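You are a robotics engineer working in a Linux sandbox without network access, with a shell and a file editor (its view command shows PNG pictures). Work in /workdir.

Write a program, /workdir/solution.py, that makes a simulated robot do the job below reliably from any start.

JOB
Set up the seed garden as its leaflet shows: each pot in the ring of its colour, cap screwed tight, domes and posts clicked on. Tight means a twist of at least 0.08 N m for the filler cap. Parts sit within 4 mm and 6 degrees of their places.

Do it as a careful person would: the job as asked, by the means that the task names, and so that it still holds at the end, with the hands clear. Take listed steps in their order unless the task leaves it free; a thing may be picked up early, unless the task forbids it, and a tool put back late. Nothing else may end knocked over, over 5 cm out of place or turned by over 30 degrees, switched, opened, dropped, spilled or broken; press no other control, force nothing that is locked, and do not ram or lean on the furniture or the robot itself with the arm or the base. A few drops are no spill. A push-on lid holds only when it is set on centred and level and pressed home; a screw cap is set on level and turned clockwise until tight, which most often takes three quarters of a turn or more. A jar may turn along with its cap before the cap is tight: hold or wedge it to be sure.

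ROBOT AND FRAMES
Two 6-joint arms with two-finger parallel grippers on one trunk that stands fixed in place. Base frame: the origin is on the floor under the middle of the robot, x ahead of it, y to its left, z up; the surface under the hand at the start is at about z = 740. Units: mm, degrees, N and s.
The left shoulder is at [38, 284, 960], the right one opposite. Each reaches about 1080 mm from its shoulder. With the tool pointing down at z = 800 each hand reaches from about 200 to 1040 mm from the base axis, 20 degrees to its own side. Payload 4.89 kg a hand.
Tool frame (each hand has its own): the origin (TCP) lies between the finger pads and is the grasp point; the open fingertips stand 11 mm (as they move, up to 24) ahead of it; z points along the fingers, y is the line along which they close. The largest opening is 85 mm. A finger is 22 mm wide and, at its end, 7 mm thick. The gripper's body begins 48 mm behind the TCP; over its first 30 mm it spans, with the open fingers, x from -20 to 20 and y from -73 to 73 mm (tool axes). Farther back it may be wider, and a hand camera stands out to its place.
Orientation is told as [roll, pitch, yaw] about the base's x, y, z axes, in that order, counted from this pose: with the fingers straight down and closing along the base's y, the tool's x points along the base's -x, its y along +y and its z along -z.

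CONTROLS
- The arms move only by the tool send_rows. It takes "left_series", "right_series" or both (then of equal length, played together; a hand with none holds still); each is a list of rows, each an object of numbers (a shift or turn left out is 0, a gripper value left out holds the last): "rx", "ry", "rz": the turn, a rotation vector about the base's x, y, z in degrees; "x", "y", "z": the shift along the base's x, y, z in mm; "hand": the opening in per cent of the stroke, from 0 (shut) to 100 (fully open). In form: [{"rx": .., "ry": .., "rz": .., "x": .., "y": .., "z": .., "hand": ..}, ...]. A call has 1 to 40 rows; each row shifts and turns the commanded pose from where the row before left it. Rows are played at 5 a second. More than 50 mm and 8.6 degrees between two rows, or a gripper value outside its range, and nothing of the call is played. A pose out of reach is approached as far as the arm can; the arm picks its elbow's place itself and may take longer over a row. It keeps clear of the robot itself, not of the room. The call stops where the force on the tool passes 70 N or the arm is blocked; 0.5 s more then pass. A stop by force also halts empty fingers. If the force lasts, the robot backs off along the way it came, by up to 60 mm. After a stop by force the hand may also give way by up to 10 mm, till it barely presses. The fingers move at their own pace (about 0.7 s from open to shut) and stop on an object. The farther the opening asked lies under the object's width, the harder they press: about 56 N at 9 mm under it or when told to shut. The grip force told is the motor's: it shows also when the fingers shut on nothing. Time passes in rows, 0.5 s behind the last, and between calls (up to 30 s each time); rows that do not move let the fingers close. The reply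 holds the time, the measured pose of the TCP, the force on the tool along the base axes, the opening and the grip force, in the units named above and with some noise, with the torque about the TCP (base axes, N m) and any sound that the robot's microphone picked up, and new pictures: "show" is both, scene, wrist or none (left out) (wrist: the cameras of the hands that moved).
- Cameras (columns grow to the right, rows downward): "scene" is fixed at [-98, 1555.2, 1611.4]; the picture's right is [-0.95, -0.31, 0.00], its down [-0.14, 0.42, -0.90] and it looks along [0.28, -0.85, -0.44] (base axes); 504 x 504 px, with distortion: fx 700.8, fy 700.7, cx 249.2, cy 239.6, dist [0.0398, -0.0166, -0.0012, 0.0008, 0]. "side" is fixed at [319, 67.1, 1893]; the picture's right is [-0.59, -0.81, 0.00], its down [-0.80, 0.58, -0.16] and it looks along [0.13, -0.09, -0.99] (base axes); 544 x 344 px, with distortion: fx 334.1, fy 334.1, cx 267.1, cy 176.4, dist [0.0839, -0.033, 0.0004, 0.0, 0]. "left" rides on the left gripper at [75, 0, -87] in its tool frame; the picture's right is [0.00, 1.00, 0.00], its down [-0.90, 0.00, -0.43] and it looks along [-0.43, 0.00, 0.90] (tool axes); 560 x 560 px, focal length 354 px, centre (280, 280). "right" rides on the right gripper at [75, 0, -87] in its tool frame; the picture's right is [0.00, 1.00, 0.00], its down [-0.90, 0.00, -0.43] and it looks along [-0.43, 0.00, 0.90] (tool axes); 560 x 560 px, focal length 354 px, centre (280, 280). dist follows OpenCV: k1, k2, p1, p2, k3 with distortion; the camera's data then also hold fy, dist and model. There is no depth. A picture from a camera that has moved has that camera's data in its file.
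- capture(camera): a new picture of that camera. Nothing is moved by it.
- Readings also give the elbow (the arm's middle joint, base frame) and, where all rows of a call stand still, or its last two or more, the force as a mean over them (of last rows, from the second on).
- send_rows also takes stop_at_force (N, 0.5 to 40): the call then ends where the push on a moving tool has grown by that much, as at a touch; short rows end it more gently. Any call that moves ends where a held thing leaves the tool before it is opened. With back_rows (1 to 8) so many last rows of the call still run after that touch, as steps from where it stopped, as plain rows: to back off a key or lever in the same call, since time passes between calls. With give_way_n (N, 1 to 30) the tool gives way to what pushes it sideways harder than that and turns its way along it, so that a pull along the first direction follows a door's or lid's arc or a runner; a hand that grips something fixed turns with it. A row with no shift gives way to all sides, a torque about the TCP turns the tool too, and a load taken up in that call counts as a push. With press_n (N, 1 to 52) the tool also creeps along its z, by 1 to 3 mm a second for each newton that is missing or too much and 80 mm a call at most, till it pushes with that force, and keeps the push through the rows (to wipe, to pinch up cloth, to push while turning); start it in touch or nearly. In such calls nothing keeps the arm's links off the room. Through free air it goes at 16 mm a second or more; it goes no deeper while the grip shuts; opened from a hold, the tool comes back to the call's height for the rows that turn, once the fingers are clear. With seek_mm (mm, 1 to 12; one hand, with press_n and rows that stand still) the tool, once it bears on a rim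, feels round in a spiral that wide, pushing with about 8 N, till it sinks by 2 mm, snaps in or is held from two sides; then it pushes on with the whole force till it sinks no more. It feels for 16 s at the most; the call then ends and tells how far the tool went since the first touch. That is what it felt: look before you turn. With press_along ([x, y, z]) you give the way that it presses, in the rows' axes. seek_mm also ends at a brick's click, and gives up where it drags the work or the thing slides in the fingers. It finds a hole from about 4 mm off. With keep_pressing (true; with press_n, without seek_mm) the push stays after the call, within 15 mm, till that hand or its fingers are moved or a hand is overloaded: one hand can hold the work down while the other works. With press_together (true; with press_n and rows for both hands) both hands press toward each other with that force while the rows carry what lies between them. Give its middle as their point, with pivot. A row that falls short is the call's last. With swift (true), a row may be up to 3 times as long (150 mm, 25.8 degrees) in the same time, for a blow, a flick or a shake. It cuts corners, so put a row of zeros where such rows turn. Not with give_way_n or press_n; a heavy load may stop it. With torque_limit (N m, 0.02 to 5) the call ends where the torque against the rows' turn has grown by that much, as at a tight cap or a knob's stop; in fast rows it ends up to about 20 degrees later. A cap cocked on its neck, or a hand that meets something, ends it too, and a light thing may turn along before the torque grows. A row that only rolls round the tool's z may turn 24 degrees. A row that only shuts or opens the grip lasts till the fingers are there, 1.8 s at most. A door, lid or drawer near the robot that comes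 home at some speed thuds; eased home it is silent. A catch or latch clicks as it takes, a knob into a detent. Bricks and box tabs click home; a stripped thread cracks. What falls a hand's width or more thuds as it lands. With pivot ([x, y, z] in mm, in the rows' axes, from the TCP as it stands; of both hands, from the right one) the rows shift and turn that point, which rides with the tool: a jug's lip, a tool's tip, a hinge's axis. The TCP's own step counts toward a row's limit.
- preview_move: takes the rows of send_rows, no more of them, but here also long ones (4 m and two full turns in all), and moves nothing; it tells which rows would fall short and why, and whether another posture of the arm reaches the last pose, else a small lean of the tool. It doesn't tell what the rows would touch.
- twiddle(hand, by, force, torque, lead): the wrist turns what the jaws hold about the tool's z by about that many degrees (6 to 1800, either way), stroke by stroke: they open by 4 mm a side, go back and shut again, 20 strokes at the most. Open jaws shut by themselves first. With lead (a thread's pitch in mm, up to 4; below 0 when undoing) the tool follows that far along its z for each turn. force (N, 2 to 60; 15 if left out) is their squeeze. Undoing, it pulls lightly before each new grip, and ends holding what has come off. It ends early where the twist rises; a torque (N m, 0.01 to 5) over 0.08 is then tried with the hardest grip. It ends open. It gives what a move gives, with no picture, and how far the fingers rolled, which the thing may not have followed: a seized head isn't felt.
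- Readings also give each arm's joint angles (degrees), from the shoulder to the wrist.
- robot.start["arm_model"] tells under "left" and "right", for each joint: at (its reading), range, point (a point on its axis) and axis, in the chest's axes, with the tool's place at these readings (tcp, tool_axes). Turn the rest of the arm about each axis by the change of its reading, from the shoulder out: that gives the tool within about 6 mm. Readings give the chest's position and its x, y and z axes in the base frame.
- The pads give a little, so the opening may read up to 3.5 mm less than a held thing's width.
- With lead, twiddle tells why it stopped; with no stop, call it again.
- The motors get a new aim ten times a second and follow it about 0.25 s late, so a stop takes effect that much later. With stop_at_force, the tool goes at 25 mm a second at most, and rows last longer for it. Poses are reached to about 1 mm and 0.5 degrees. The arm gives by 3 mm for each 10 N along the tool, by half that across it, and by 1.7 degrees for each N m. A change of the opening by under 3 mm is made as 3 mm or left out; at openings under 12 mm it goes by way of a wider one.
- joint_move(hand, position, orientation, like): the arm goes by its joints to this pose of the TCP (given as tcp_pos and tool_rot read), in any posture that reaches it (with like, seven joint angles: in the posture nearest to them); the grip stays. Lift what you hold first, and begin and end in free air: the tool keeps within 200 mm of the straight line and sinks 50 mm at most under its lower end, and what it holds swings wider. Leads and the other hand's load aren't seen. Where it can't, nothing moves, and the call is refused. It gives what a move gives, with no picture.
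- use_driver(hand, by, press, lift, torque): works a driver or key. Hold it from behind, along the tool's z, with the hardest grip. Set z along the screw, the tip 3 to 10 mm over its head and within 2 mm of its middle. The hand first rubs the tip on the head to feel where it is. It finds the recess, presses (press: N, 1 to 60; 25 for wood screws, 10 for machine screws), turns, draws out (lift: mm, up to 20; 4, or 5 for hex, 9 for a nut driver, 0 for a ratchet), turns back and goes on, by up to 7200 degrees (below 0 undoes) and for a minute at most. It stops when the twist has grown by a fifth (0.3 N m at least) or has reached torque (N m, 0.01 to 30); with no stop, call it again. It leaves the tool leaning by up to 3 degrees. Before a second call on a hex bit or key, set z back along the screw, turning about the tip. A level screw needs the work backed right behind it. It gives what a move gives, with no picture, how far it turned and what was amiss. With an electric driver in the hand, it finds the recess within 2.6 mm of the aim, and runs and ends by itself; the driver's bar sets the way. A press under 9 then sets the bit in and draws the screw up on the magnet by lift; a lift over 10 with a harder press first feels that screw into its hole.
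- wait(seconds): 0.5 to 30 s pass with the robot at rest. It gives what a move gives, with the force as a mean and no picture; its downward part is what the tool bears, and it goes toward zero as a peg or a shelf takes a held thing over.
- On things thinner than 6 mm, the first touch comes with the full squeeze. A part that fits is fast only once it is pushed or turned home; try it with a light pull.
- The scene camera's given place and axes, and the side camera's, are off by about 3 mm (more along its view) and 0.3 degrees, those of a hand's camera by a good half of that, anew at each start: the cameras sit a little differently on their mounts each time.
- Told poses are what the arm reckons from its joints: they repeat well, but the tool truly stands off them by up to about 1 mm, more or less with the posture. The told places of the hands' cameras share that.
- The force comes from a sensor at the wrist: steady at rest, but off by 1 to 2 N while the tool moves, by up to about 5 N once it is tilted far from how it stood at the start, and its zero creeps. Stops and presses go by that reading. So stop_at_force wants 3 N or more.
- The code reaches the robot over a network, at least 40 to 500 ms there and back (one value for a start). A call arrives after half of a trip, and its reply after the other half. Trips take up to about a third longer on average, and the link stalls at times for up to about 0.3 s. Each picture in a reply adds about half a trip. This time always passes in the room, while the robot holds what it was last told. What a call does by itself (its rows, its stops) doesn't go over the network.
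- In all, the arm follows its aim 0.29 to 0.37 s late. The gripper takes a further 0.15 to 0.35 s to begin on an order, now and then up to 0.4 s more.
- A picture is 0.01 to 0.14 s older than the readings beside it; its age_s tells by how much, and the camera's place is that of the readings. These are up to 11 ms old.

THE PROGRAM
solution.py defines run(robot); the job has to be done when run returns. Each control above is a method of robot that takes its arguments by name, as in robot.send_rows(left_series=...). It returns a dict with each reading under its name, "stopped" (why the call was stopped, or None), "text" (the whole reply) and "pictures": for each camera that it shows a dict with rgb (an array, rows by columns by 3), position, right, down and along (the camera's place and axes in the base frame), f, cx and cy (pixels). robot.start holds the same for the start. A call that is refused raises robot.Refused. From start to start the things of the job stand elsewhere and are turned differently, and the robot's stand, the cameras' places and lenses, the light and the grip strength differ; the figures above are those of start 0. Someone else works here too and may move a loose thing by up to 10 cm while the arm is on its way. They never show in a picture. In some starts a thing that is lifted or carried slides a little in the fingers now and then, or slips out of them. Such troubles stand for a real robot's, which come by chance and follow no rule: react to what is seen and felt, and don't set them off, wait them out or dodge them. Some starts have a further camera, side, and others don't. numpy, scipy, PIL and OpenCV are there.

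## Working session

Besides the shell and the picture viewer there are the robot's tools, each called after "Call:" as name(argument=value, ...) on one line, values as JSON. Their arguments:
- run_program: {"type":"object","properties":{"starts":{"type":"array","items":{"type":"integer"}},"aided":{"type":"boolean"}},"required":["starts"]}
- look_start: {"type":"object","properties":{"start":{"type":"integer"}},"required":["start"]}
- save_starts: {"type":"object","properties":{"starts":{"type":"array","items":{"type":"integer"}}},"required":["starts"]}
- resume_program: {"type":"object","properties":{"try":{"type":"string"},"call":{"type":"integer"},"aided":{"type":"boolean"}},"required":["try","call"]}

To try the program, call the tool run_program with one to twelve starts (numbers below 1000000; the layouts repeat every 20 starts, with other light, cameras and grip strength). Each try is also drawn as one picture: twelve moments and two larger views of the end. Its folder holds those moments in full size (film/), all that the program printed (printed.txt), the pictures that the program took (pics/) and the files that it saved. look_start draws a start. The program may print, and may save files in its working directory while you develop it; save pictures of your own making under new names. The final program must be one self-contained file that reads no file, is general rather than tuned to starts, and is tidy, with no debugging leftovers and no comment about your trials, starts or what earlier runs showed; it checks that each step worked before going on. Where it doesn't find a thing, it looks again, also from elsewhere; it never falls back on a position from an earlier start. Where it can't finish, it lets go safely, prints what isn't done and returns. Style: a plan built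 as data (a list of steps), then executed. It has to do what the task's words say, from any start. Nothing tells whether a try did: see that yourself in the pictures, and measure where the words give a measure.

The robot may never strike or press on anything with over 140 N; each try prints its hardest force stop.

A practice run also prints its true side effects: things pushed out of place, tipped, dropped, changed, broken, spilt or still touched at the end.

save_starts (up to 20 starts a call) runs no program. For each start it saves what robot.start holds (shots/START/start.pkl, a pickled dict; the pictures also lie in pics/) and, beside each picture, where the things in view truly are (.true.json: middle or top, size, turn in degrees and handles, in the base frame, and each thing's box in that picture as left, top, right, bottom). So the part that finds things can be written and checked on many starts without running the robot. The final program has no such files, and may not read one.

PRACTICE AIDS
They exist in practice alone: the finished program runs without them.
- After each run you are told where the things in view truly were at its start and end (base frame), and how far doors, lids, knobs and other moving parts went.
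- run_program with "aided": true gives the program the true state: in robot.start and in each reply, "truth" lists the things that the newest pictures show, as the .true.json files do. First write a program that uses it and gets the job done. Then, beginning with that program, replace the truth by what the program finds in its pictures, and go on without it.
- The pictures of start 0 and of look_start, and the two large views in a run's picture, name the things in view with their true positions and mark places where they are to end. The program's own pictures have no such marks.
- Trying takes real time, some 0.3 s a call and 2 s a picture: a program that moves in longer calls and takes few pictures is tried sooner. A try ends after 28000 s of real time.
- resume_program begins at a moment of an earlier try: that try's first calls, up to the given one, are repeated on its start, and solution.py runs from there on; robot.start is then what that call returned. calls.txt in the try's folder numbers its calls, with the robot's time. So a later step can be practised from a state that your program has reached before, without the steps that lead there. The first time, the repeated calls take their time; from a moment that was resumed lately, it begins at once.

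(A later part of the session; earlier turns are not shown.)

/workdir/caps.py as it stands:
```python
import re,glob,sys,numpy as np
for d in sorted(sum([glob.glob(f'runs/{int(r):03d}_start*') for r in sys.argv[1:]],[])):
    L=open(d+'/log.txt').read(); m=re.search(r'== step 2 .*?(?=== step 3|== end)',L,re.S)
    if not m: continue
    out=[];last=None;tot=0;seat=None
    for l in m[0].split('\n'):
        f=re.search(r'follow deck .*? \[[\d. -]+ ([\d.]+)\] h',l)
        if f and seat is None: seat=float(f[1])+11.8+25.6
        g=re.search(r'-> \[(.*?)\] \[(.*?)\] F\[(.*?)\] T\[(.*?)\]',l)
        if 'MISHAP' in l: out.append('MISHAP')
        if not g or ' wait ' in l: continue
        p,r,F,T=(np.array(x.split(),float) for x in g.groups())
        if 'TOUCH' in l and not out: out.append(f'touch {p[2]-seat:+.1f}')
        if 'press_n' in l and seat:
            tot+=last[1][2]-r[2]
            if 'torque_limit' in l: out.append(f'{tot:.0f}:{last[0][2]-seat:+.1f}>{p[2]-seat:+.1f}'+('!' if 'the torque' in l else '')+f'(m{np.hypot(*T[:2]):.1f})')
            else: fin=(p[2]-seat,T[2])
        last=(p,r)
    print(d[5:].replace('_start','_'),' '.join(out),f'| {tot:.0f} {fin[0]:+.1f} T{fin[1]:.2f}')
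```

Call:
run_program(starts=[3,10,12,4], aided=true)

```text
start 3: the program ran to its end; ended at 1817 s after 757 calls; force stops 0; side effects: none; picture: runs/035_start3/film.png
truly, at the start (base frame, mm): garden tank middle [520.0, 144.0, 787.0], turned -87.0 degrees; level float middle [564.0, 374.0, 790.0], turned -87.0 degrees; grow deck middle [444.0, 486.0, 765.0], turned 3.0 degrees; green net pot middle [508.0, -92.0, 780.0], turned -87.0 degrees; seed sponge middle [359.0, -168.0, 783.0], turned -87.0 degrees; purple net pot middle [356.0, -99.0, 780.0], turned -87.0 degrees; seed sponge middle [435.0, -165.0, 783.0], turned -87.0 degrees; yellow net pot middle [584.0, -88.0, 780.0], turned -87.0 degrees; seed sponge middle [511.0, -162.0, 783.0], turned -87.0 degrees; orange net pot middle [432.0, -95.0, 780.0], turned -87.0 degrees; seed sponge middle [587.0, -158.0, 783.0], turned -87.0 degrees; lamp bar middle [370.0, 137.0, 757.0], turned -87.0 degrees; filler cap middle [345.0, 364.0, 758.0], turned -87.0 degrees; sprouting dome middle [363.0, -238.0, 765.0], turned -87.0 degrees; sprouting dome middle [438.0, -235.0, 765.0], turned -87.0 degrees; sprouting dome middle [514.0, -232.0, 765.0], turned -87.0 degrees
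truly, at the end (base frame, mm): garden tank middle [518.0, 143.0, 787.0], turned -86.0 degrees; level float middle [547.0, 211.0, 812.0], turned -136.0 degrees; grow deck middle [519.0, 142.0, 833.0], turned -86.0 degrees; green net pot middle [659.0, -36.0, 758.0], turned 177.0 degrees; seed sponge middle [497.0, 174.0, 823.0], turned -82.0 degrees; purple net pot middle [498.0, 174.0, 817.0], turned -128.0 degrees; seed sponge middle [506.0, -76.0, 781.0], turned 62.0 degrees; yellow net pot middle [502.0, 108.0, 817.0], turned -67.0 degrees; seed sponge middle [512.0, -162.0, 783.0], turned -87.0 degrees; orange net pot middle [507.0, 43.0, 817.0], turned -83.0 degrees; seed sponge middle [501.0, 108.0, 823.0], turned -83.0 degrees; lamp bar middle [370.0, 137.0, 757.0], turned -87.0 degrees; filler cap middle [558.0, 79.0, 837.0], turned 64.0 degrees; sprouting dome middle [388.0, -249.0, 765.0], turned 92.0 degrees; sprouting dome middle [439.0, -235.0, 765.0], turned -87.0 degrees; sprouting dome middle [498.0, 174.0, 857.0], turned -173.0 degrees
float ok 1 
yellow pot ok 1 
green pot FAILED s no room to take hold of | something on its way down|s no room to take hold of |s no room to take hold of 
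sponge 1 FAILED s no room to take hold of |s no room to take hold of 
dome 1 FAILED s no room to take hold of |s no room to take hold of 
dome 2 FAILED s no room to take hold of |s no room to take hold of 
post 1 FAILED  is nowhere to be seen
The seed garden is set up.

start 10: the program ran to its end; ended at 1548 s after 839 calls; force stops 0; side effects: none; picture: runs/035_start10/film.png
truly, at the start (base frame, mm): garden tank middle [490.0, 93.0, 787.0], turned -89.0 degrees; level float middle [540.0, 322.0, 790.0], turned -89.0 degrees; grow deck middle [422.0, 436.0, 765.0], turned 1.0 degrees; green net pot middle [473.0, -143.0, 780.0], turned -89.0 degrees; seed sponge middle [322.0, -216.0, 783.0], turned -89.0 degrees; purple net pot middle [321.0, -146.0, 780.0], turned -89.0 degrees; seed sponge middle [398.0, -214.0, 783.0], turned -89.0 degrees; yellow net pot middle [549.0, -141.0, 780.0], turned -89.0 degrees; seed sponge middle [474.0, -213.0, 783.0], turned -89.0 degrees; orange net pot middle [397.0, -144.0, 780.0], turned -89.0 degrees; seed sponge middle [550.0, -211.0, 783.0], turned -89.0 degrees; lamp bar middle [340.0, 89.0, 757.0], turned -89.0 degrees; filler cap middle [320.0, 317.0, 758.0], turned -89.0 degrees; sprouting dome middle [324.0, -286.0, 765.0], turned -89.0 degrees; sprouting dome middle [400.0, -284.0, 765.0], turned -89.0 degrees; sprouting dome middle [476.0, -283.0, 765.0], turned -89.0 degrees
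truly, at the end (base frame, mm): garden tank middle [490.0, 94.0, 787.0], turned -90.0 degrees; level float middle [523.0, 161.0, 812.0], turned -131.0 degrees; grow deck middle [492.0, 96.0, 833.0], turned -90.0 degrees; green net pot middle [472.0, 196.0, 817.0], turned -121.0 degrees; seed sponge middle [471.0, 195.0, 823.0], turned -86.0 degrees; purple net pot middle [472.0, 129.0, 817.0], turned -103.0 degrees; seed sponge middle [399.0, -214.0, 783.0], turned -89.0 degrees; yellow net pot middle [472.0, 63.0, 817.0], turned -89.0 degrees; seed sponge middle [472.0, 130.0, 823.0], turned -89.0 degrees; orange net pot middle [409.0, -145.0, 782.0], turned 86.0 degrees; seed sponge middle [472.0, 63.0, 823.0], turned -87.0 degrees; lamp bar middle [470.0, 95.0, 927.0], turned -90.0 degrees; filler cap middle [526.0, 30.0, 837.0], turned 58.0 degrees; sprouting dome middle [324.0, -286.0, 765.0], turned -89.0 degrees; sprouting dome middle [454.0, -100.0, 767.0], turned 124.0 degrees; sprouting dome middle [472.0, 129.0, 857.0], turned -29.0 degrees
float ok 1 
orange pot FAILED  has been moved| did not find its seat| did not find its seat
sponge 2 ok 1 
sponge 4 ok 1 
dome 2 FAILED s no room to take hold of |s no room to take hold of 
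post 2 ok 1 
The seed garden is set up.

start 12: the program ran to its end; ended at 78 s after 18 calls; force stops 0; side effects: none; picture: runs/035_start12/film.png
truly, at the start (base frame, mm): garden tank middle [726.0, 69.0, 787.0], turned -92.0 degrees; level float middle [788.0, 295.0, 790.0], turned -92.0 degrees; grow deck middle [676.0, 415.0, 765.0], turned -2.0 degrees; green net pot middle [697.0, -165.0, 780.0], turned -92.0 degrees; seed sponge middle [543.0, -231.0, 783.0], turned -92.0 degrees; purple net pot middle [545.0, -161.0, 780.0], turned -92.0 degrees; seed sponge middle [619.0, -233.0, 783.0], turned -92.0 degrees; yellow net pot middle [773.0, -168.0, 780.0], turned -92.0 degrees; seed sponge middle [695.0, -235.0, 783.0], turned -92.0 degrees; orange net pot middle [621.0, -163.0, 780.0], turned -92.0 degrees; seed sponge middle [771.0, -238.0, 783.0], turned -92.0 degrees; lamp bar middle [576.0, 73.0, 757.0], turned -92.0 degrees; filler cap middle [568.0, 302.0, 758.0], turned -92.0 degrees; sprouting dome middle [541.0, -301.0, 765.0], turned -92.0 degrees; sprouting dome middle [617.0, -303.0, 765.0], turned -92.0 degrees; sprouting dome middle [693.0, -305.0, 765.0], turned -92.0 degrees
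truly, at the end (base frame, mm): garden tank middle [726.0, 69.0, 787.0], turned -92.0 degrees; level float middle [788.0, 295.0, 790.0], turned -92.0 degrees; grow deck middle [676.0, 415.0, 765.0], turned -2.0 degrees; green net pot middle [697.0, -165.0, 780.0], turned -92.0 degrees; seed sponge middle [543.0, -231.0, 783.0], turned -92.0 degrees; purple net pot middle [545.0, -161.0, 780.0], turned -92.0 degrees; seed sponge middle [619.0, -233.0, 783.0], turned -92.0 degrees; yellow net pot middle [773.0, -168.0, 780.0], turned -92.0 degrees; seed sponge middle [695.0, -235.0, 783.0], turned -92.0 degrees; orange net pot middle [621.0, -163.0, 780.0], turned -92.0 degrees; seed sponge middle [771.0, -238.0, 783.0], turned -92.0 degrees; lamp bar middle [576.0, 73.0, 757.0], turned -92.0 degrees; filler cap middle [568.0, 302.0, 758.0], turned -92.0 degrees; sprouting dome middle [541.0, -301.0, 765.0], turned -92.0 degrees; sprouting dome middle [617.0, -303.0, 765.0], turned -92.0 degrees; sprouting dome middle [693.0, -305.0, 765.0], turned -92.0 degrees
 FAILED 
 line 1720, in <genexpr>
    if not all(bench.parts[n].fitted for n in arguments[0].onto): return True
               ~~~~~~~~~~~^^^
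KeyError: 'tank'

start 4: the program ran to its end; ended at 1942 s after 887 calls; force stops 0; side effects: none; picture: runs/035_start4/film.png
truly, at the start (base frame, mm): garden tank middle [514.0, 44.0, 787.0], turned -89.0 degrees; level float middle [567.0, 273.0, 790.0], turned -89.0 degrees; grow deck middle [450.0, 388.0, 765.0], turned 1.0 degrees; green net pot middle [495.0, -191.0, 780.0], turned -89.0 degrees; seed sponge middle [344.0, -263.0, 783.0], turned -89.0 degrees; purple net pot middle [343.0, -193.0, 780.0], turned -89.0 degrees; seed sponge middle [420.0, -262.0, 783.0], turned -89.0 degrees; yellow net pot middle [571.0, -190.0, 780.0], turned -89.0 degrees; seed sponge middle [496.0, -261.0, 783.0], turned -89.0 degrees; orange net pot middle [419.0, -192.0, 780.0], turned -89.0 degrees; seed sponge middle [572.0, -260.0, 783.0], turned -89.0 degrees; lamp bar middle [364.0, 42.0, 757.0], turned -89.0 degrees; filler cap middle [347.0, 270.0, 758.0], turned -89.0 degrees; sprouting dome middle [344.0, -333.0, 765.0], turned -89.0 degrees; sprouting dome middle [420.0, -332.0, 765.0], turned -89.0 degrees; sprouting dome middle [496.0, -331.0, 765.0], turned -89.0 degrees
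truly, at the end (base frame, mm): garden tank middle [515.0, 43.0, 787.0], turned -89.0 degrees; level float middle [631.0, 158.0, 756.0], turned -99.0 degrees; grow deck middle [516.0, 42.0, 833.0], turned -89.0 degrees; green net pot middle [495.0, 141.0, 817.0], turned -67.0 degrees; seed sponge middle [507.0, -20.0, 844.0], turned -46.0 degrees; purple net pot middle [496.0, 75.0, 817.0], turned -148.0 degrees; seed sponge middle [499.0, -58.0, 823.0], turned -84.0 degrees; yellow net pot middle [495.0, 10.0, 817.0], turned 76.0 degrees; seed sponge middle [494.0, 141.0, 823.0], turned -80.0 degrees; orange net pot middle [498.0, -58.0, 817.0], turned 142.0 degrees; seed sponge middle [496.0, 11.0, 823.0], turned -87.0 degrees; lamp bar middle [495.0, 43.0, 927.0], turned -89.0 degrees; filler cap middle [551.0, -24.0, 837.0], turned 66.0 degrees; sprouting dome middle [495.0, 10.0, 857.0], turned 167.0 degrees; sprouting dome middle [460.0, -232.0, 778.0], turned 78.0 degrees; sprouting dome middle [513.0, -295.0, 772.0], turned 118.0 degrees
float FAILED s no room to take hold of |s no room to take hold of 
orange pot ok 2  has been moved
purple pot ok 1 
sponge 2 ok 1 
sponge 3 FAILED  something on its way down| something on its way down
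sponge 4 ok 1 
dome 1 ok 1 
dome 3 FAILED s no room to take hold of |s no room to take hold of 
dome 4 FAILED s no room to take hold of |s no room to take hold of 
post 1 ok 1 
post 2 ok 1 
The seed garden is set up.
```

```bash
cd /workdir; python3 caps.py 35; head -40 runs/035_start12/log.txt | cut -c1-200; head -24 runs/034_start12/log.txt | cut -c1-200
```

```text
035_10 touch +3.0 36:+3.0>+2.7(m0.1) 196:+2.4>+0.0(m0.2) 356:+3.1>+0.6(m0.2) 515:+2.1>+0.4(m0.2) 524:+2.8>+2.8!(m0.1) | 528 +2.7 T0.12
035_3 touch +3.0 40:+3.0>+2.6(m0.1) 200:+2.3>+1.1(m0.1) 360:+2.8>+1.4(m0.1) 518:+2.1>+0.9!(m0.1) | 528 +0.8 T0.12
035_4 touch +2.0 36:+2.0>+1.6(m0.2) 196:+2.6>+1.3(m0.1) 356:+3.2>+1.9(m0.1) 516:+2.9>+1.3(m0.1) 525:+2.4>+2.3!(m0.1) | 529 +2.2 T0.14
  #1 t2 r 8  -> [400.0 -520.0 1079.9] [0.0 -0.1 0.1] F[-0.4 -0.6 0.7] T[-0.010 0.050 -0.010] w85.3 g0.1 
  #3 t4 l 5  -> [563.3 98.7 1120.6] [0.1 8.0 -0.1] F[-0.1 -0.1 -0.4] T[-0.010 0.150 0.010] w85.3 g0.0 
  #4 look left
     search tank #4 z750 25.9s 0.62 [728 66 749]; 0.42 [728 66 750]; 0.28 [726 -6 750]; 0.23 [727 3 750]; 0.16 [700 71 750]
  #6 t19 l 5  -> [659.0 98.9 1120.5] [0.0 -5.0 -0.1] F[0.3 0.2 -0.2] T[-0.080 -0.060 -0.010] w85.3 g0.0 
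  #7 look left
     search tank #7 z750 21.1s 0.72 [730 67 748]; 0.52 [730 67 748]; 0.47 [731 66 749]; 0.33 [728 23 750]; 0.28 [728 3 750]
  #9 t37 l 8  -> [563.3 -151.2 1119.7] [0.1 7.8 0.0] F[-0.2 0.2 -0.2] T[-0.070 0.140 0.000] w85.3 g0.0 
  #10 look left
     search tank #10 z750 9.7s 0.56 [727 66 750]; 0.42 [725 66 750]; 0.22 [725 -12 750]; 0.21 [715 66 750]; 0.14 [727 -76 750]
  #12 t50 l 14  -> [563.5 349.4 1119.3] [0.2 8.2 -0.1] F[0.6 0.4 -0.7] T[0.090 0.120 -0.040] w85.3 g0.1 
  #13 look left
  #15 t64 l 9  -> [393.6 99.4 1119.5] [-0.2 8.2 0.4] F[0.1 0.0 -0.8] T[-0.160 0.100 0.020] w85.3 g0.0 
  #16 look left
  MISHAP the tank is nowhere to be seen
FAILED
  #17 t77 l 12  -> [400.4 520.2 1079.5] [0.0 0.2 0.1] F[-0.1 0.9 -0.8] T[0.030 -0.070 -0.010] w85.3 g0.2 
  #18 t78 r 3  -> [400.0 -519.8 1080.0] [0.0 -0.1 0.1] F[-0.1 -0.3 0.6] T[0.000 -0.020 -0.010] w85.3 g0.0 
Traceback (most recent call last):
  File "solution.py", line 1699, in run
    try: _run0(_Robot(robot))
         ~~~~~^^^^^^^^^^^^^^^
  File "solution.py", line 1548, in run
    while steps and persist(bench, carry_out, steps[0]):
                    ~~~~~~~^^^^^^^^^^^^^^^^^^^^^^^^^^^^
  File "solution.py", line 1720, in persist
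    if not all(bench.parts[n].fitted for n in arguments[0].onto): return True
           ~~~^^^^^^^^^^^^^^^^^^^^^^^^^^^^^^^^^^^^^^^^^^^^^^^^^^
  File "solution.py", line 1720, in <genexpr>
    if not all(bench.parts[n].fitted for n in arguments[0].onto): return True
               ~~~~~~~~~~~^^^
KeyError: 'tank'

== end real 158s
  #1 t2 r 8  -> [399.9 -519.9 1079.8] [0.0 -0.1 0.1] F[-0.4 -0.5 0.7] T[0.020 0.050 -0.010] w85.3 g0.1 
  #3 t4 l 5  -> [562.9 98.8 1120.5] [0.1 7.7 -0.1] F[-0.2 -0.2 -0.4] T[-0.010 0.050 -0.010] w85.3 g0.0 
  #4 look left
     search tank #4 z750 44.6s 0.60 [727 66 749]; 0.41 [727 66 749]; 0.27 [725 -6 750]; 0.27 [728 95 750]; 0.18 [711 65 750]
  #6 t27 l 5  -> [659.2 99.0 1119.6] [-0.1 -5.1 -0.1] F[1.0 -0.2 -0.7] T[0.030 0.020 0.000] w85.3 g0.0 
  #7 look left
     search tank #7 z750 30.4s 0.71 [730 67 748]; 0.51 [730 67 748]; 0.41 [732 66 749]; 0.32 [728 22 750]; 0.28 [728 2 750]
  #9 t54 l 8  -> [563.0 -151.3 1119.7] [0.2 8.0 -0.1] F[-0.5 -0.2 -0.3] T[-0.040 0.030 0.020] w85.3 g0.0 
  #10 look left
     search tank #10 z750 16.1s 0.53 [728 66 750]; 0.27 [718 67 750]; 0.22 [726 -12 750]; 0.21 [718 66 750]; 0.18 [595 -101 750]
  #12 t73 l 14  -> [562.9 349.4 1119.9] [-0.1 8.2 0.0] F[0.0 0.5 -0.8] T[-0.010 -0.050 -0.010] w85.3 g0.0 
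  #13 look left
  #15 t97 l 9  -> [393.1 99.4 1119.9] [0.2 8.2 0.0] F[-0.1 -0.2 -0.6] T[-0.040 0.030 -0.010] w85.3 g0.1 
  #16 look left
  MISHAP the tank is nowhere to be seen
  #18 t114 l 6  -> [563.2 99.7 1119.7] [-0.2 7.8 -0.1] F[0.3 -0.2 -0.3] T[-0.010 -0.050 -0.010] w85.3 g0.1 
  #19 look left
     search tank #19 z750 19.6s 0.59 [727 66 749]; 0.40 [727 66 749]; 0.28 [726 -5 750]; 0.22 [726 3 750]; 0.15 [699 71 750]
  #21 t135 l 5  -> [658.6 99.0 1120.5] [0.1 -4.7 -0.1] F[0.6 -0.3 -0.2] T[0.030 0.000 0.000] w85.3 g0.0 
  #22 look left
     search tank #22 z750 24.5s 0.72 [729 68 748]; 0.52 [729 68 748]; 0.41 [732 66 750]; 0.32 [728 23 750]; 0.29 [727 3 750]
  #24 t162 l 8  -> [563.0 -151.0 1119.4] [-0.2 7.8 0.0] F[-0.2 -0.3 -0.4] T[-0.040 -0.030 -0.010] w85.3 g0.1 
  #25 look left
     search tank #25 z750 15.2s 0.54 [728 66 750]; 0.27 [718 67 750]; 0.23 [725 -12 750]; 0.22 [716 66 750]; 0.18 [634 -205 750]
```

```bash
cd /workdir; cat > rec.sh <<'E'
#!/bin/bash
for d in runs/0$1_start${2:-*}; do echo "## $d"; grep -E 'DROPPED|locate|hold lean|MISHAP|FAILED|!!' $d/log.txt | grep -v 'practice drop' | sed 's/^ *//; s/locate //' | cut -c1-${W:-190}; done
E
chmod +x rec.sh; ./rec.sh 35
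```

```text
## runs/035_start10
DROPPED float 9
float [44, 47, 50] 64s 0.97 [540 322 790] l0 az0 TRUE[0 -0 -1] tilt0; 0.57 [540 322 807] l0 az0; 0.30 [541 348 843] l0 az0
DROPPED orange pot 10
orange pot [236, 239, 242] 14s 0.85 [411 -59 767] l80 az175 TRUE[0 -1 0] tilt80; 0.43 [411 -61 772] l98 az169; 0.39 [411 -62 777] l114 az164
orange pot [245, 248, 251] 9s 0.86 [410 -60 767] l80 az175 TRUE[1 -0 0] tilt80; 0.37 [412 -58 771] l97 az180; 0.27 [407 -59 783] l138 az178
MISHAP the orange pot has been moved
hold lean 48 hand tilt 33 yaw -0 room 5
MISHAP the orange pot did not find its seat
MISHAP the orange pot did not find its seat
FAILED
DROPPED sponge 2 14
sponge [502, 505, 508] 14s 0.92 [518 30 879] l0 az0 TRUE[-0 -0 -1] tilt0; 0.45 [523 39 878] l19 az-117; 0.36 [516 18 867] l39 az75
DROPPED sponge 4 10
sponge [573, 576, 579] 17s 0.89 [338 -184 784] l0 az0 TRUE[-0 -0 -1] tilt0; 0.59 [340 -191 785] l16 az102; 0.49 [337 -183 801] l0 az0
DROPPED dome 2 16
dome [618, 621, 624] 12s 1.12 [452 -99 769] l161 az-56 TRUE[-0 0 -0] tilt162; 0.89 [451 -98 774] l18 az126; 0.74 [450 -99 771] l119 az-166
dome [627, 630, 633] 7s 1.20 [452 -99 769] l161 az-57 TRUE[-0 0 -0] tilt162; 0.92 [451 -98 774] l18 az123; 0.72 [454 -102 747] l0 az0
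MISHAP there is no room to take hold of the dome 2
dome [636, 639, 642] 13s 1.14 [452 -99 771] l162 az-57 TRUE[-0 0 -2] tilt162; 0.90 [451 -98 776] l18 az122; 0.69 [452 -100 774] l53 az-80
dome [645, 648, 651] 6s 1.21 [452 -99 769] l162 az-56 TRUE[-0 0 0] tilt162; 0.88 [451 -98 774] l18 az123; 0.50 [451 -97 772] l136 az108
MISHAP there is no room to take hold of the dome 2
FAILED
DROPPED post 2 13
post [756, 759, 762] 99s 0.48 [449 283 749] l90 az-170; 0.43 [446 197 903] l170 az137; 0.40 [465 286 749] l90 az10
post [765, 768, 771] 9s 0.55 [450 284 758] l90 az-170; 0.39 [466 287 759] l90 az10; 0.34 [452 284 758] l94 az9
hold lean 60 hand tilt 31 yaw 11 room 2
## runs/035_start12
MISHAP the tank is nowhere to be seen
FAILED
## runs/035_start3
DROPPED float 8
float [44, 47, 50] 63s 0.96 [564 374 791] l0 az0 TRUE[-0 -0 -2] tilt0; 0.62 [564 374 808] l0 az0; 0.33 [567 389 794] l156 az-73
DROPPED yellow pot 10
yellow pot [252, 255, 258] 14s 0.74 [560 -36 774] l67 az-92 TRUE[1 -1 -2] tilt67; 0.62 [561 -40 772] l49 az-97; 0.58 [562 -41 767] l38 az-104
yellow pot [261, 264, 267] 10s 0.81 [560 -37 773] l66 az-92 TRUE[1 -0 -1] tilt67; 0.62 [561 -40 766] l42 az-94; 0.42 [560 -37 778] l99 az-91
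hold lean 60 hand tilt 12 yaw 83 room 1
DROPPED green pot 12
green pot [331, 334, 337] 10s 0.78 [658 -35 758] l77 az96 TRUE[1 -1 0] tilt78; 0.57 [651 -20 775] l161 az1; 0.54 [652 -12 772] l144 az-56
green pot [340, 343, 346] 7s 0.62 [658 -36 759] l77 az97 TRUE[1 -0 -1] tilt78; 0.45 [657 -33 771] l128 az94; 0.42 [656 -29 776] l148 az86
MISHAP there is no room to take hold of the green pot
green pot [349, 352, 355] 10s 0.76 [658 -36 759] l77 az97 TRUE[1 -0 -1] tilt78; 0.63 [654 -28 777] l156 az73; 0.55 [653 -32 773] l135 az75
green pot [358, 361, 364] 7s 0.65 [658 -36 759] l76 az96 TRUE[1 -0 -1] tilt78; 0.56 [658 -37 761] l93 az96; 0.47 [656 -30 777] l142 az91
hold lean 102 hand tilt 43 yaw -84 room 2
MISHAP the right hand met something on its way down
green pot [375, 378, 381] 10s 0.75 [658 -36 758] l79 az97 TRUE[1 -0 0] tilt78; 0.64 [654 -28 775] l156 az73; 0.54 [656 -35 766] l117 az87
green pot [384, 387, 390] 7s 0.62 [658 -36 758] l79 az96 TRUE[1 -0 -0] tilt78; 0.46 [658 -34 767] l119 az94; 0.45 [656 -30 777] l143 az91
MISHAP there is no room to take hold of the green pot
green pot [393, 396, 399] 10s 0.77 [658 -36 759] l79 az96 TRUE[1 -0 -1] tilt78; 0.62 [654 -28 777] l155 az72; 0.57 [653 -32 773] l136 az75
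green pot [402, 405, 408] 7s 0.65 [658 -36 758] l78 az96 TRUE[1 -0 -0] tilt78; 0.45 [657 -34 770] l127 az93; 0.43 [659 -36 764] l101 az99
MISHAP there is no room to take hold of the green pot
FAILED
DROPPED sponge 1 12
sponge [424, 427, 430] 19s 0.77 [505 -72 773] l138 az-87 TRUE[1 -4 8] tilt117; 0.63 [505 -83 796] l147 az-89; 0.48 [505 -76 786] l80 az-88
sponge [433, 436, 439] 10s 0.77 [505 -73 777] l133 az-87 TRUE[1 -3 5] tilt117; 0.68 [506 -68 775] l162 az-77; 0.43 [506 -75 769] l71 az-91
MISHAP there is no room to take hold of the sponge 1
sponge [442, 445, 448] 16s 0.74 [507 -65 774] l166 az-56 TRUE[-1 -11 7] tilt117; 0.73 [505 -76 782] l120 az-88; 0.66 [503 -88 801] l157 az-76
sponge [451, 454, 457] 9s 0.80 [506 -69 770] l145 az-86 TRUE[0 -7 11] tilt117; 0.36 [506 -74 768] l73 az-90; 0.42 [505 -77 788] l87 az-88
MISHAP there is no room to take hold of the sponge 1
FAILED
DROPPED dome 1 10
dome [524, 527, 530] 8s 1.26 [387 -248 766] l179 az-138 TRUE[1 -1 -1] tilt180; 0.98 [387 -248 772] l0 az0; 0.64 [385 -248 767] l116 az180
dome [533, 536, 539] 6s 1.30 [387 -249 766] l179 az-145 TRUE[1 -0 -1] tilt180; 0.99 [387 -248 772] l0 az0; 0.58 [388 -253 763] l129 az-79
MISHAP there is no room to take hold of the dome 1
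dome [542, 545, 548] 7s 1.27 [387 -248 766] l179 az-171 TRUE[1 -1 -1] tilt180; 0.99 [387 -248 772] l0 az0; 0.58 [388 -249 772] l114 az-103
dome [551, 554, 557] 5s 1.27 [387 -249 766] l178 az-153 TRUE[1 -0 -1] tilt180; 0.95 [388 -249 772] l0 az0; 0.33 [392 -249 772] l54 az14
MISHAP there is no room to take hold of the dome 1
FAILED
DROPPED dome 2 13
dome [573, 576, 579] 10s 0.90 [535 -43 771] l110 az139 TRUE[-20 -189 -6] tilt0; 0.83 [538 -46 773] l69 az-40; 0.63 [535 -44 771] l21 az-128
dome [582, 585, 588] 8s 0.82 [535 -43 772] l110 az138 TRUE[-20 -189 -7] tilt0; 0.80 [538 -46 773] l69 az-42; 0.53 [538 -43 771] l121 az64
MISHAP there is no room to take hold of the dome 2
dome [591, 594, 597] 11s 0.89 [535 -43 772] l111 az139 TRUE[-20 -189 -7] tilt0; 0.83 [538 -46 774] l69 az-40; 0.68 [536 -45 775] l27 az-120
dome [600, 603, 606] 7s 0.83 [535 -43 772] l110 az139 TRUE[-20 -189 -7] tilt0; 0.70 [538 -46 773] l70 az-42; 0.45 [536 -46 774] l16 az-129
MISHAP there is no room to take hold of the dome 2
FAILED
DROPPED post 1 17
post [651, 654, 657] 81s 0.44 [585 65 897] l134 az-67; 0.44 [579 80 913] l46 az113; 0.41 [611 26 827] l155 az-44
post [660, 663, 666] 90s 0.50 [449 124 874] l126 az78; 0.45 [440 111 899] l43 az-110; 0.45 [438 166 892] l46 az-108
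post [669, 672, 675] 14s 0.33 [464 98 889] l115 az93; 0.32 [465 101 863] l104 az93; 0.26 [466 97 867] l22 az-95
post [678, 681, 684] 12s 0.38 [466 94 913] l36 az96; 0.37 [458 139 902] l156 az83; 0.37 [458 139 905] l22 az-96
post [687, 690, 693] 88s 0.85 [375 218 739] l90 az-87; 0.44 [489 358 841] l0 az0; 0.34 [388 170 771] l90 az93
post [696, 699, 702] 7s 0.20 [379 235 748] l90 az-78; 0.13 [375 197 747] l91 az114; 0.10 [354 199 746] l92 az63
post [705, 708, 711] 80s 0.45 [584 -74 830] l23 az154; 0.38 [618 8 812] l22 az141; 0.38 [614 -18 828] l36 az116
post [714, 717, 720] 10s 0.26 [601 -86 814] l13 az132; 0.26 [603 -80 811] l153 az-88; 0.24 [604 -95 807] l159 az82
post [723, 726, 729] 81s 0.41 [491 205 899] l134 az120; 0.36 [497 83 891] l41 az64; 0.32 [624 18 816] l159 az-53
MISHAP the post 1 is nowhere to be seen
FAILED
## runs/035_start4
DROPPED float 13
float [48, 51, 54] 61s 0.76 [630 158 756] l110 az-0 TRUE[1 1 0] tilt108; 0.34 [621 171 783] l49 az37; 0.19 [606 140 789] l38 az-75
float [57, 60, 63] 6s 0.68 [630 158 755] l110 az-1 TRUE[1 1 1] tilt108; 0.43 [631 160 759] l118 az-6; 0.31 [632 158 764] l127 az0
MISHAP there is no room to take hold of the float
float [66, 69, 72] 40s 0.77 [630 158 756] l110 az-0 TRUE[1 1 0] tilt108; 0.25 [601 156 792] l0 az0; 0.19 [608 144 793] l33 az-68
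float [75, 78, 81] 7s 0.67 [630 158 756] l109 az-1 TRUE[0 1 0] tilt108; 0.46 [631 160 760] l117 az-6; 0.29 [630 160 761] l130 az-14
MISHAP there is no room to take hold of the float
FAILED
DROPPED orange pot 10
orange pot [243, 246, 249] 15s 0.81 [435 -144 768] l78 az177 TRUE[1 0 -1] tilt80; 0.43 [435 -143 775] l109 az-177; 0.45 [436 -147 763] l68 az167
orange pot [252, 255, 258] 10s 0.78 [436 -144 767] l80 az176 TRUE[0 0 0] tilt80; 0.33 [435 -148 775] l104 az164; 0.31 [436 -144 773] l100 az178
MISHAP the orange pot has been moved
hold lean 60 hand tilt 28 yaw 4 room 6
DROPPED purple pot 8
purple pot [323, 326, 329] 11s 0.87 [355 -177 799] l0 az0 TRUE[0 -0 -1] tilt0; 0.79 [353 -182 799] l17 az73; 0.70 [356 -173 799] l13 az-113
DROPPED sponge 2 12
sponge [417, 420, 423] 16s 0.95 [558 -155 783] l0 az0 TRUE[1 -0 -0] tilt0; 0.65 [556 -170 788] l32 az79; 0.55 [562 -173 790] l40 az101
DROPPED sponge 3 17
sponge [466, 469, 472] 10s 0.68 [507 -20 845] l74 az30 TRUE[-0 -0 -0] tilt75; 0.52 [508 -19 845] l104 az-143; 0.42 [508 -13 874] l141 az11
sponge [475, 478, 481] 7s 0.67 [507 -20 845] l74 az29 TRUE[-0 -0 0] tilt75; 0.48 [508 -19 845] l105 az-143; 0.39 [507 -20 848] l120 az-142
hold lean 36 hand tilt 39 yaw 38 room 3
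MISHAP the left hand met something on its way down
sponge [493, 496, 499] 13s 0.73 [507 -21 844] l74 az29 TRUE[-0 1 1] tilt75; 0.59 [507 -23 847] l85 az35; 0.58 [508 -21 845] l109 az-144
sponge [502, 505, 508] 7s 0.66 [507 -20 845] l74 az29 TRUE[0 0 0] tilt75; 0.50 [507 -20 844] l106 az-143; 0.35 [508 -27 862] l112 az43
hold lean 36 hand tilt 38 yaw 30 room 3
MISHAP the left hand met something on its way down
FAILED
DROPPED sponge 4 7
sponge [533, 536, 539] 13s 0.95 [496 -262 783] l0 az0 TRUE[0 -0 -0] tilt0; 0.41 [493 -274 784] l25 az75; 0.43 [496 -264 826] l173 az89
DROPPED dome 1 13
dome [578, 581, 584] 13s 0.81 [533 -189 783] l0 az0 TRUE[-36 -142 -18] tilt0; 0.78 [531 -189 778] l173 az170; 0.52 [529 -189 782] l61 az-179
dome [587, 590, 593] 8s 0.81 [532 -189 784] l0 az0 TRUE[-35 -142 -19] tilt0; 0.70 [534 -189 778] l170 az-6; 0.55 [534 -186 784] l72 az65
DROPPED dome 3 11
dome [664, 667, 670] 10s 0.93 [513 -299 774] l62 az-84 TRUE[-0 4 -2] tilt113; 0.86 [513 -295 772] l115 az97; 0.62 [512 -295 772] l37 az103
dome [673, 676, 679] 5s 0.85 [513 -295 772] l114 az96 TRUE[0 0 -0] tilt113; 0.75 [513 -300 774] l64 az-84; 0.58 [512 -294 769] l17 az98
MISHAP there is no room to take hold of the dome 3
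dome [682, 685, 688] 9s 0.94 [512 -294 771] l116 az97 TRUE[1 -1 1] tilt113; 0.82 [513 -299 772] l65 az-83; 0.69 [513 -296 766] l166 az-62
dome [691, 694, 697] 5s 0.78 [513 -295 770] l116 az95 TRUE[0 -0 2] tilt113; 0.76 [513 -299 771] l68 az-85; 0.52 [512 -297 767] l173 az-112
MISHAP there is no room to take hold of the dome 3
FAILED
DROPPED dome 4 12
dome [713, 716, 719] 13s 1.07 [459 -233 777] l134 az-89 TRUE[1 1 1] tilt133; 0.83 [459 -229 780] l47 az90; 0.74 [459 -233 776] l0 az0
dome [722, 725, 728] 12s 1.06 [459 -233 777] l135 az-89 TRUE[1 1 1] tilt133; 0.83 [459 -229 780] l45 az90; 0.69 [461 -235 768] l170 az-27
MISHAP there is no room to take hold of the dome 4
dome [731, 734, 737] 12s 1.00 [459 -229 778] l50 az90 TRUE[1 -3 -0] tilt133; 1.02 [459 -232 777] l134 az-90; 0.79 [459 -232 768] l173 az90
dome [740, 743, 746] 10s 1.07 [460 -233 777] l135 az-89 TRUE[0 1 1] tilt133; 0.82 [459 -229 781] l44 az91; 0.54 [458 -231 776] l124 az172
MISHAP there is no room to take hold of the dome 4
FAILED
DROPPED post 1 10
post [763, 766, 769] 82s 0.77 [431 210 828] l0 az0; 0.23 [383 111 827] l147 az-98
post [772, 775, 778] 11s 0.78 [431 210 829] l0 az0; 0.53 [431 210 820] l179 az9; 0.46 [432 182 836] l28 az92
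DROPPED post 2 8
post [820, 823, 826] 85s 0.76 [491 271 828] l0 az0; 0.32 [388 120 854] l24 az-22; 0.32 [469 132 886] l169 az105
post [829, 832, 835] 9s 0.81 [491 271 827] l0 az0; 0.31 [492 246 829] l19 az94; 0.32 [492 247 817] l162 az-85
```

```bash
cd /workdir; python3 show.py 35_12 t.png 700 2 4 7c; python3 show.py 35_3 t1.png 390 4 340r 433r 533r 582r 687r 693r 696r 651r;  python3 show.py 35_4 t2.png 390 4 57r 475r 673r 722r
```

```text
(no output)
```

View /workdir/t.png

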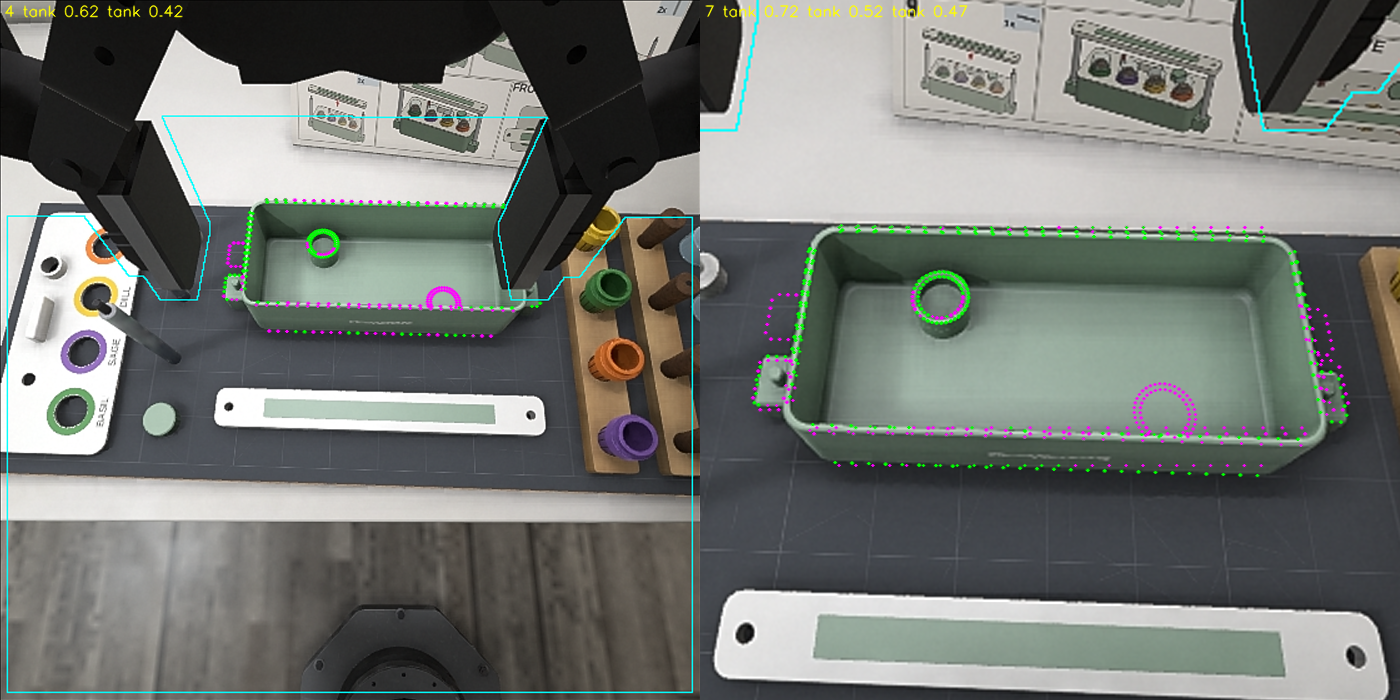

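View /workdir/t1.png

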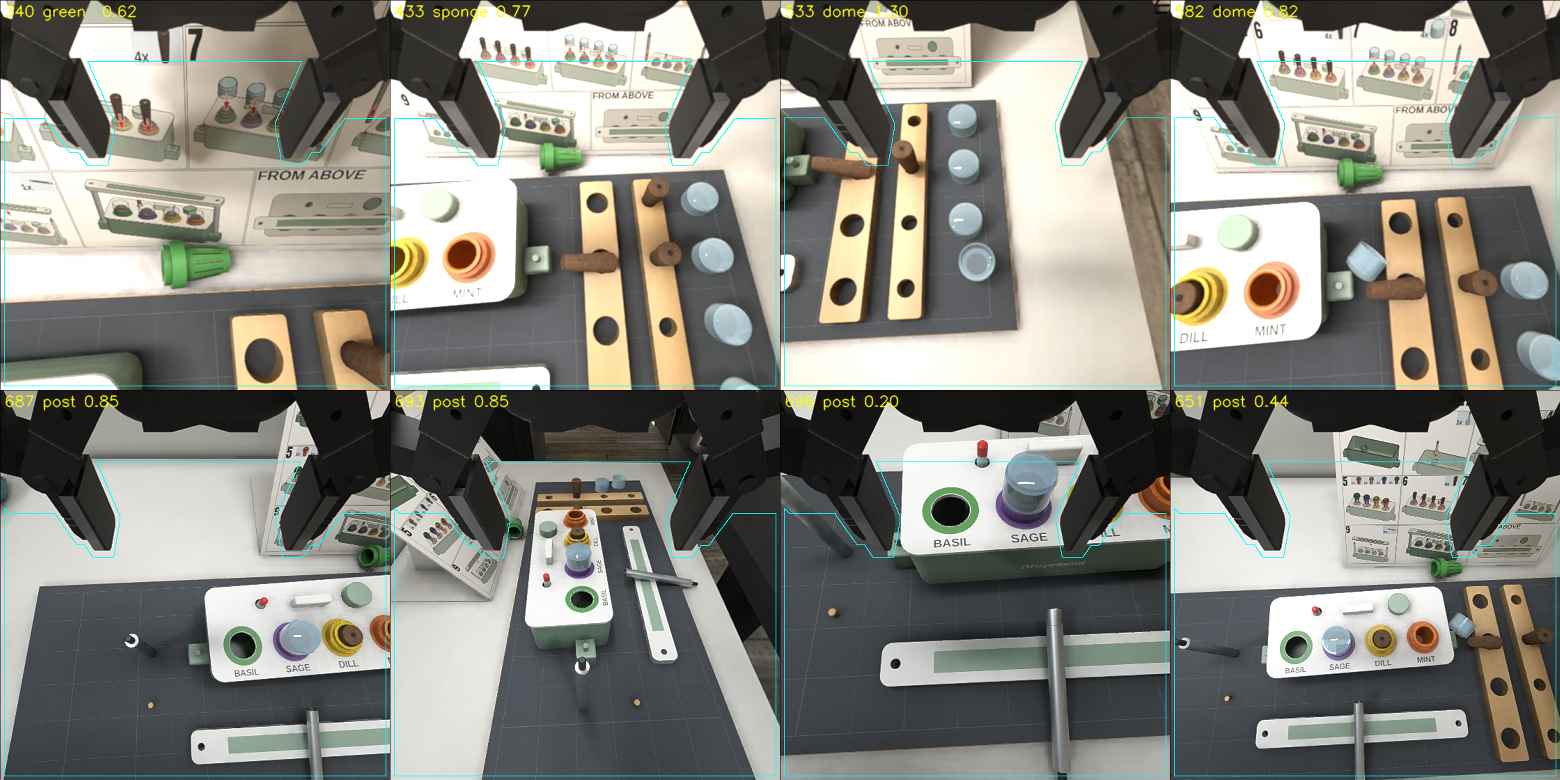

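View /workdir/t2.png

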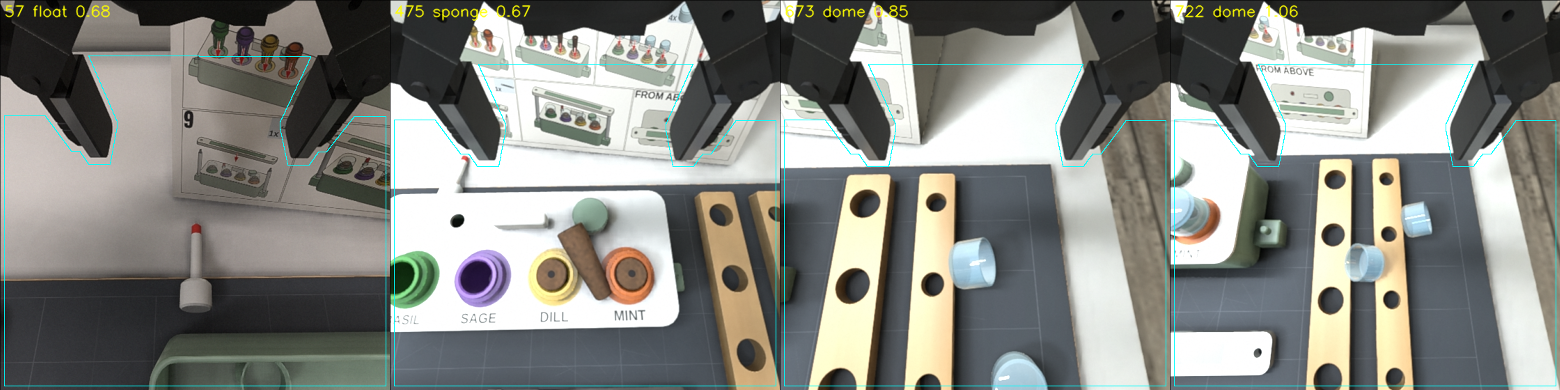

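```bash
cd /workdir; for d in runs/02[5-9]_* runs/03[0-5]_*; do grep -h 'search tank' $d/log.txt | head -2 | sed -E 's/ *search tank #([0-9]+) z[0-9]+ [0-9.]+s /#\1 /; s/ \[([0-9]+) (-?[0-9]+) [0-9]+\]/@\1,\2/g' | cut -d';' -f1-2 | tr '\n' ' ' | sed "s|^|${d#runs/0}  |; s/_start/_/"; echo; done | grep '#' | sort -k3 | awk '{print}' | cut -c1-100 | head -24; grep -h 'search' runs/033_*/log.txt runs/029_*/log.txt runs/035_*/log.txt | grep -v tank | awk '{n=$2; if($3!~/^#/) {n=n" "$3; s=$7} else s=$6; if (s!="") print n, s}' | sort | awk '{k=$1; if(NF==3) k=$1" "$2; a[k]=a[k]" "$NF} END{for(k in a) print k": "substr(a[k],1,170)}'
```

```text
25_12  #4 0.60@727,65; 0.41@727,65 #7 0.73@729,68; 0.52@729,68 
34_12  #4 0.60@727,66; 0.41@727,66 #7 0.71@730,67; 0.51@730,67 
35_12  #4 0.62@728,66; 0.42@728,66 #7 0.72@730,67; 0.52@730,67 
33_432  #4 0.66@724,73; 0.46@725,74 #7 0.73@724,73; 0.73@724,73 
25_16  #4 0.76@472,51; 0.76@472,51 
29_16  #4 0.78@472,51; 0.78@472,51 
34_16  #4 0.80@472,51; 0.80@472,51 
29_18  #4 0.81@528,138; 0.62@528,138 
33_263  #4 0.82@516,143; 0.64@516,143 
35_10  #4 0.83@491,92; 0.66@491,93 
25_10  #4 0.83@492,93; 0.66@492,93 
29_10  #4 0.83@492,93; 0.66@492,93 
33_326  #4 0.84@479,60; 0.66@479,60 
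29_19  #4 0.84@482,128; 0.84@482,128 
25_17  #4 0.84@488,22; 0.84@488,22 
29_17  #4 0.84@488,22; 0.84@488,22 
33_242  #4 0.85@487,28; 0.66@487,28 
33_221  #4 0.85@487,53; 0.85@487,53 
33_410  #4 0.85@489,93; 0.66@489,93 
33_305  #4 0.85@499,81; 0.66@499,81 
25_11  #4 0.85@506,77; 0.85@506,77 
29_11  #4 0.85@506,77; 0.85@506,77 
32_7  #4 0.85@509,46; 0.62@509,46 
34_3  #4 0.85@519,143; 0.65@519,143 
cap:  0.40 0.46 0.73 0.74 0.75 0.76 0.76 0.77 0.78 0.79 0.79 0.80 0.80 0.80 0.80 0.81 0.81 0.82 0.83 0.83 0.83 0.84 0.84 0.86 0.87 0.88 0.93
green pot:  0.00 0.00 0.00 0.00 0.00 0.00 0.00 0.00 0.00 0.09 0.31 0.33 0.34 0.35 0.36 0.38 0.39 0.39 0.40 0.40 0.40 0.40 0.41 0.46 0.47 0.47 0.47 0.48 0.48 0.49 0.50 0.51 0.52 0.53
sponge:  0.00 0.00 0.00 0.00 0.00 0.00 0.00 0.00 0.00 0.00 0.00 0.00 0.00 0.00 0.00 0.00 0.00 0.00 0.00 0.00 0.00 0.00 0.00 0.00 0.00 0.00 0.00 0.00 0.00 0.00 0.00 0.00 0.00 0.00
orange pot:  0.59 0.69 0.70 0.71 0.71 0.72 0.72 0.73 0.74 0.74 0.74 0.74 0.74 0.74 0.75 0.75 0.75 0.75 0.75 0.76 0.76 0.77 0.79
purple pot:  0.67 0.71 0.72 0.72 0.73 0.73 0.74 0.74 0.75 0.75 0.76 0.76 0.76 0.76 0.77 0.77 0.77 0.77 0.77 0.78 0.78 0.78 0.78
lamp bar:  0.76 0.98 0.99 0.99 0.99 0.99 1.00 1.00 1.00 1.00 1.00 1.00 1.00 1.00 1.00 1.00 1.00 1.00 1.00 1.00 1.00 1.00 1.00 1.00
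deck:  0.99 0.99 0.99 0.99 0.99 0.99 0.99 1.00 1.00 1.00 1.00 1.00 1.00 1.00 1.00 1.00 1.00 1.00 1.00 1.00 1.00 1.00 1.00 1.00
dome:  0.55 0.56 0.58 0.75 0.76 0.76 0.78 0.78 0.80 0.82 0.83 0.87 0.90 0.91 0.95 0.97 0.97 0.97 0.97 0.97 0.98 0.98 0.98 0.98 0.98 0.98 0.99 0.99 0.99 0.99 1.00 1.00 1.00 1.00
yellow pot:  0.00 0.00 0.59 0.60 0.77 0.77 0.78 0.79 0.80 0.80 0.81 0.81 0.81 0.82 0.82 0.82 0.83 0.83 0.84 0.84 0.84 0.85 0.86 0.86 0.87 0.87
post:  0.74 0.76 0.79 0.79 0.82 0.82 0.83 0.85 0.85 0.86 0.86 0.86 0.87 0.87 0.87 0.88 0.88 0.88 0.88 0.89 0.89 0.90 0.95
float:  0.25 0.25 0.51 0.54 0.56 0.86 0.88 0.89 0.90 0.91 0.91 0.91 0.92 0.93 0.93 0.93 0.94 0.94 0.94 0.95 0.95 0.95 0.95 0.95 0.96 0.96 0.97 0.97
```

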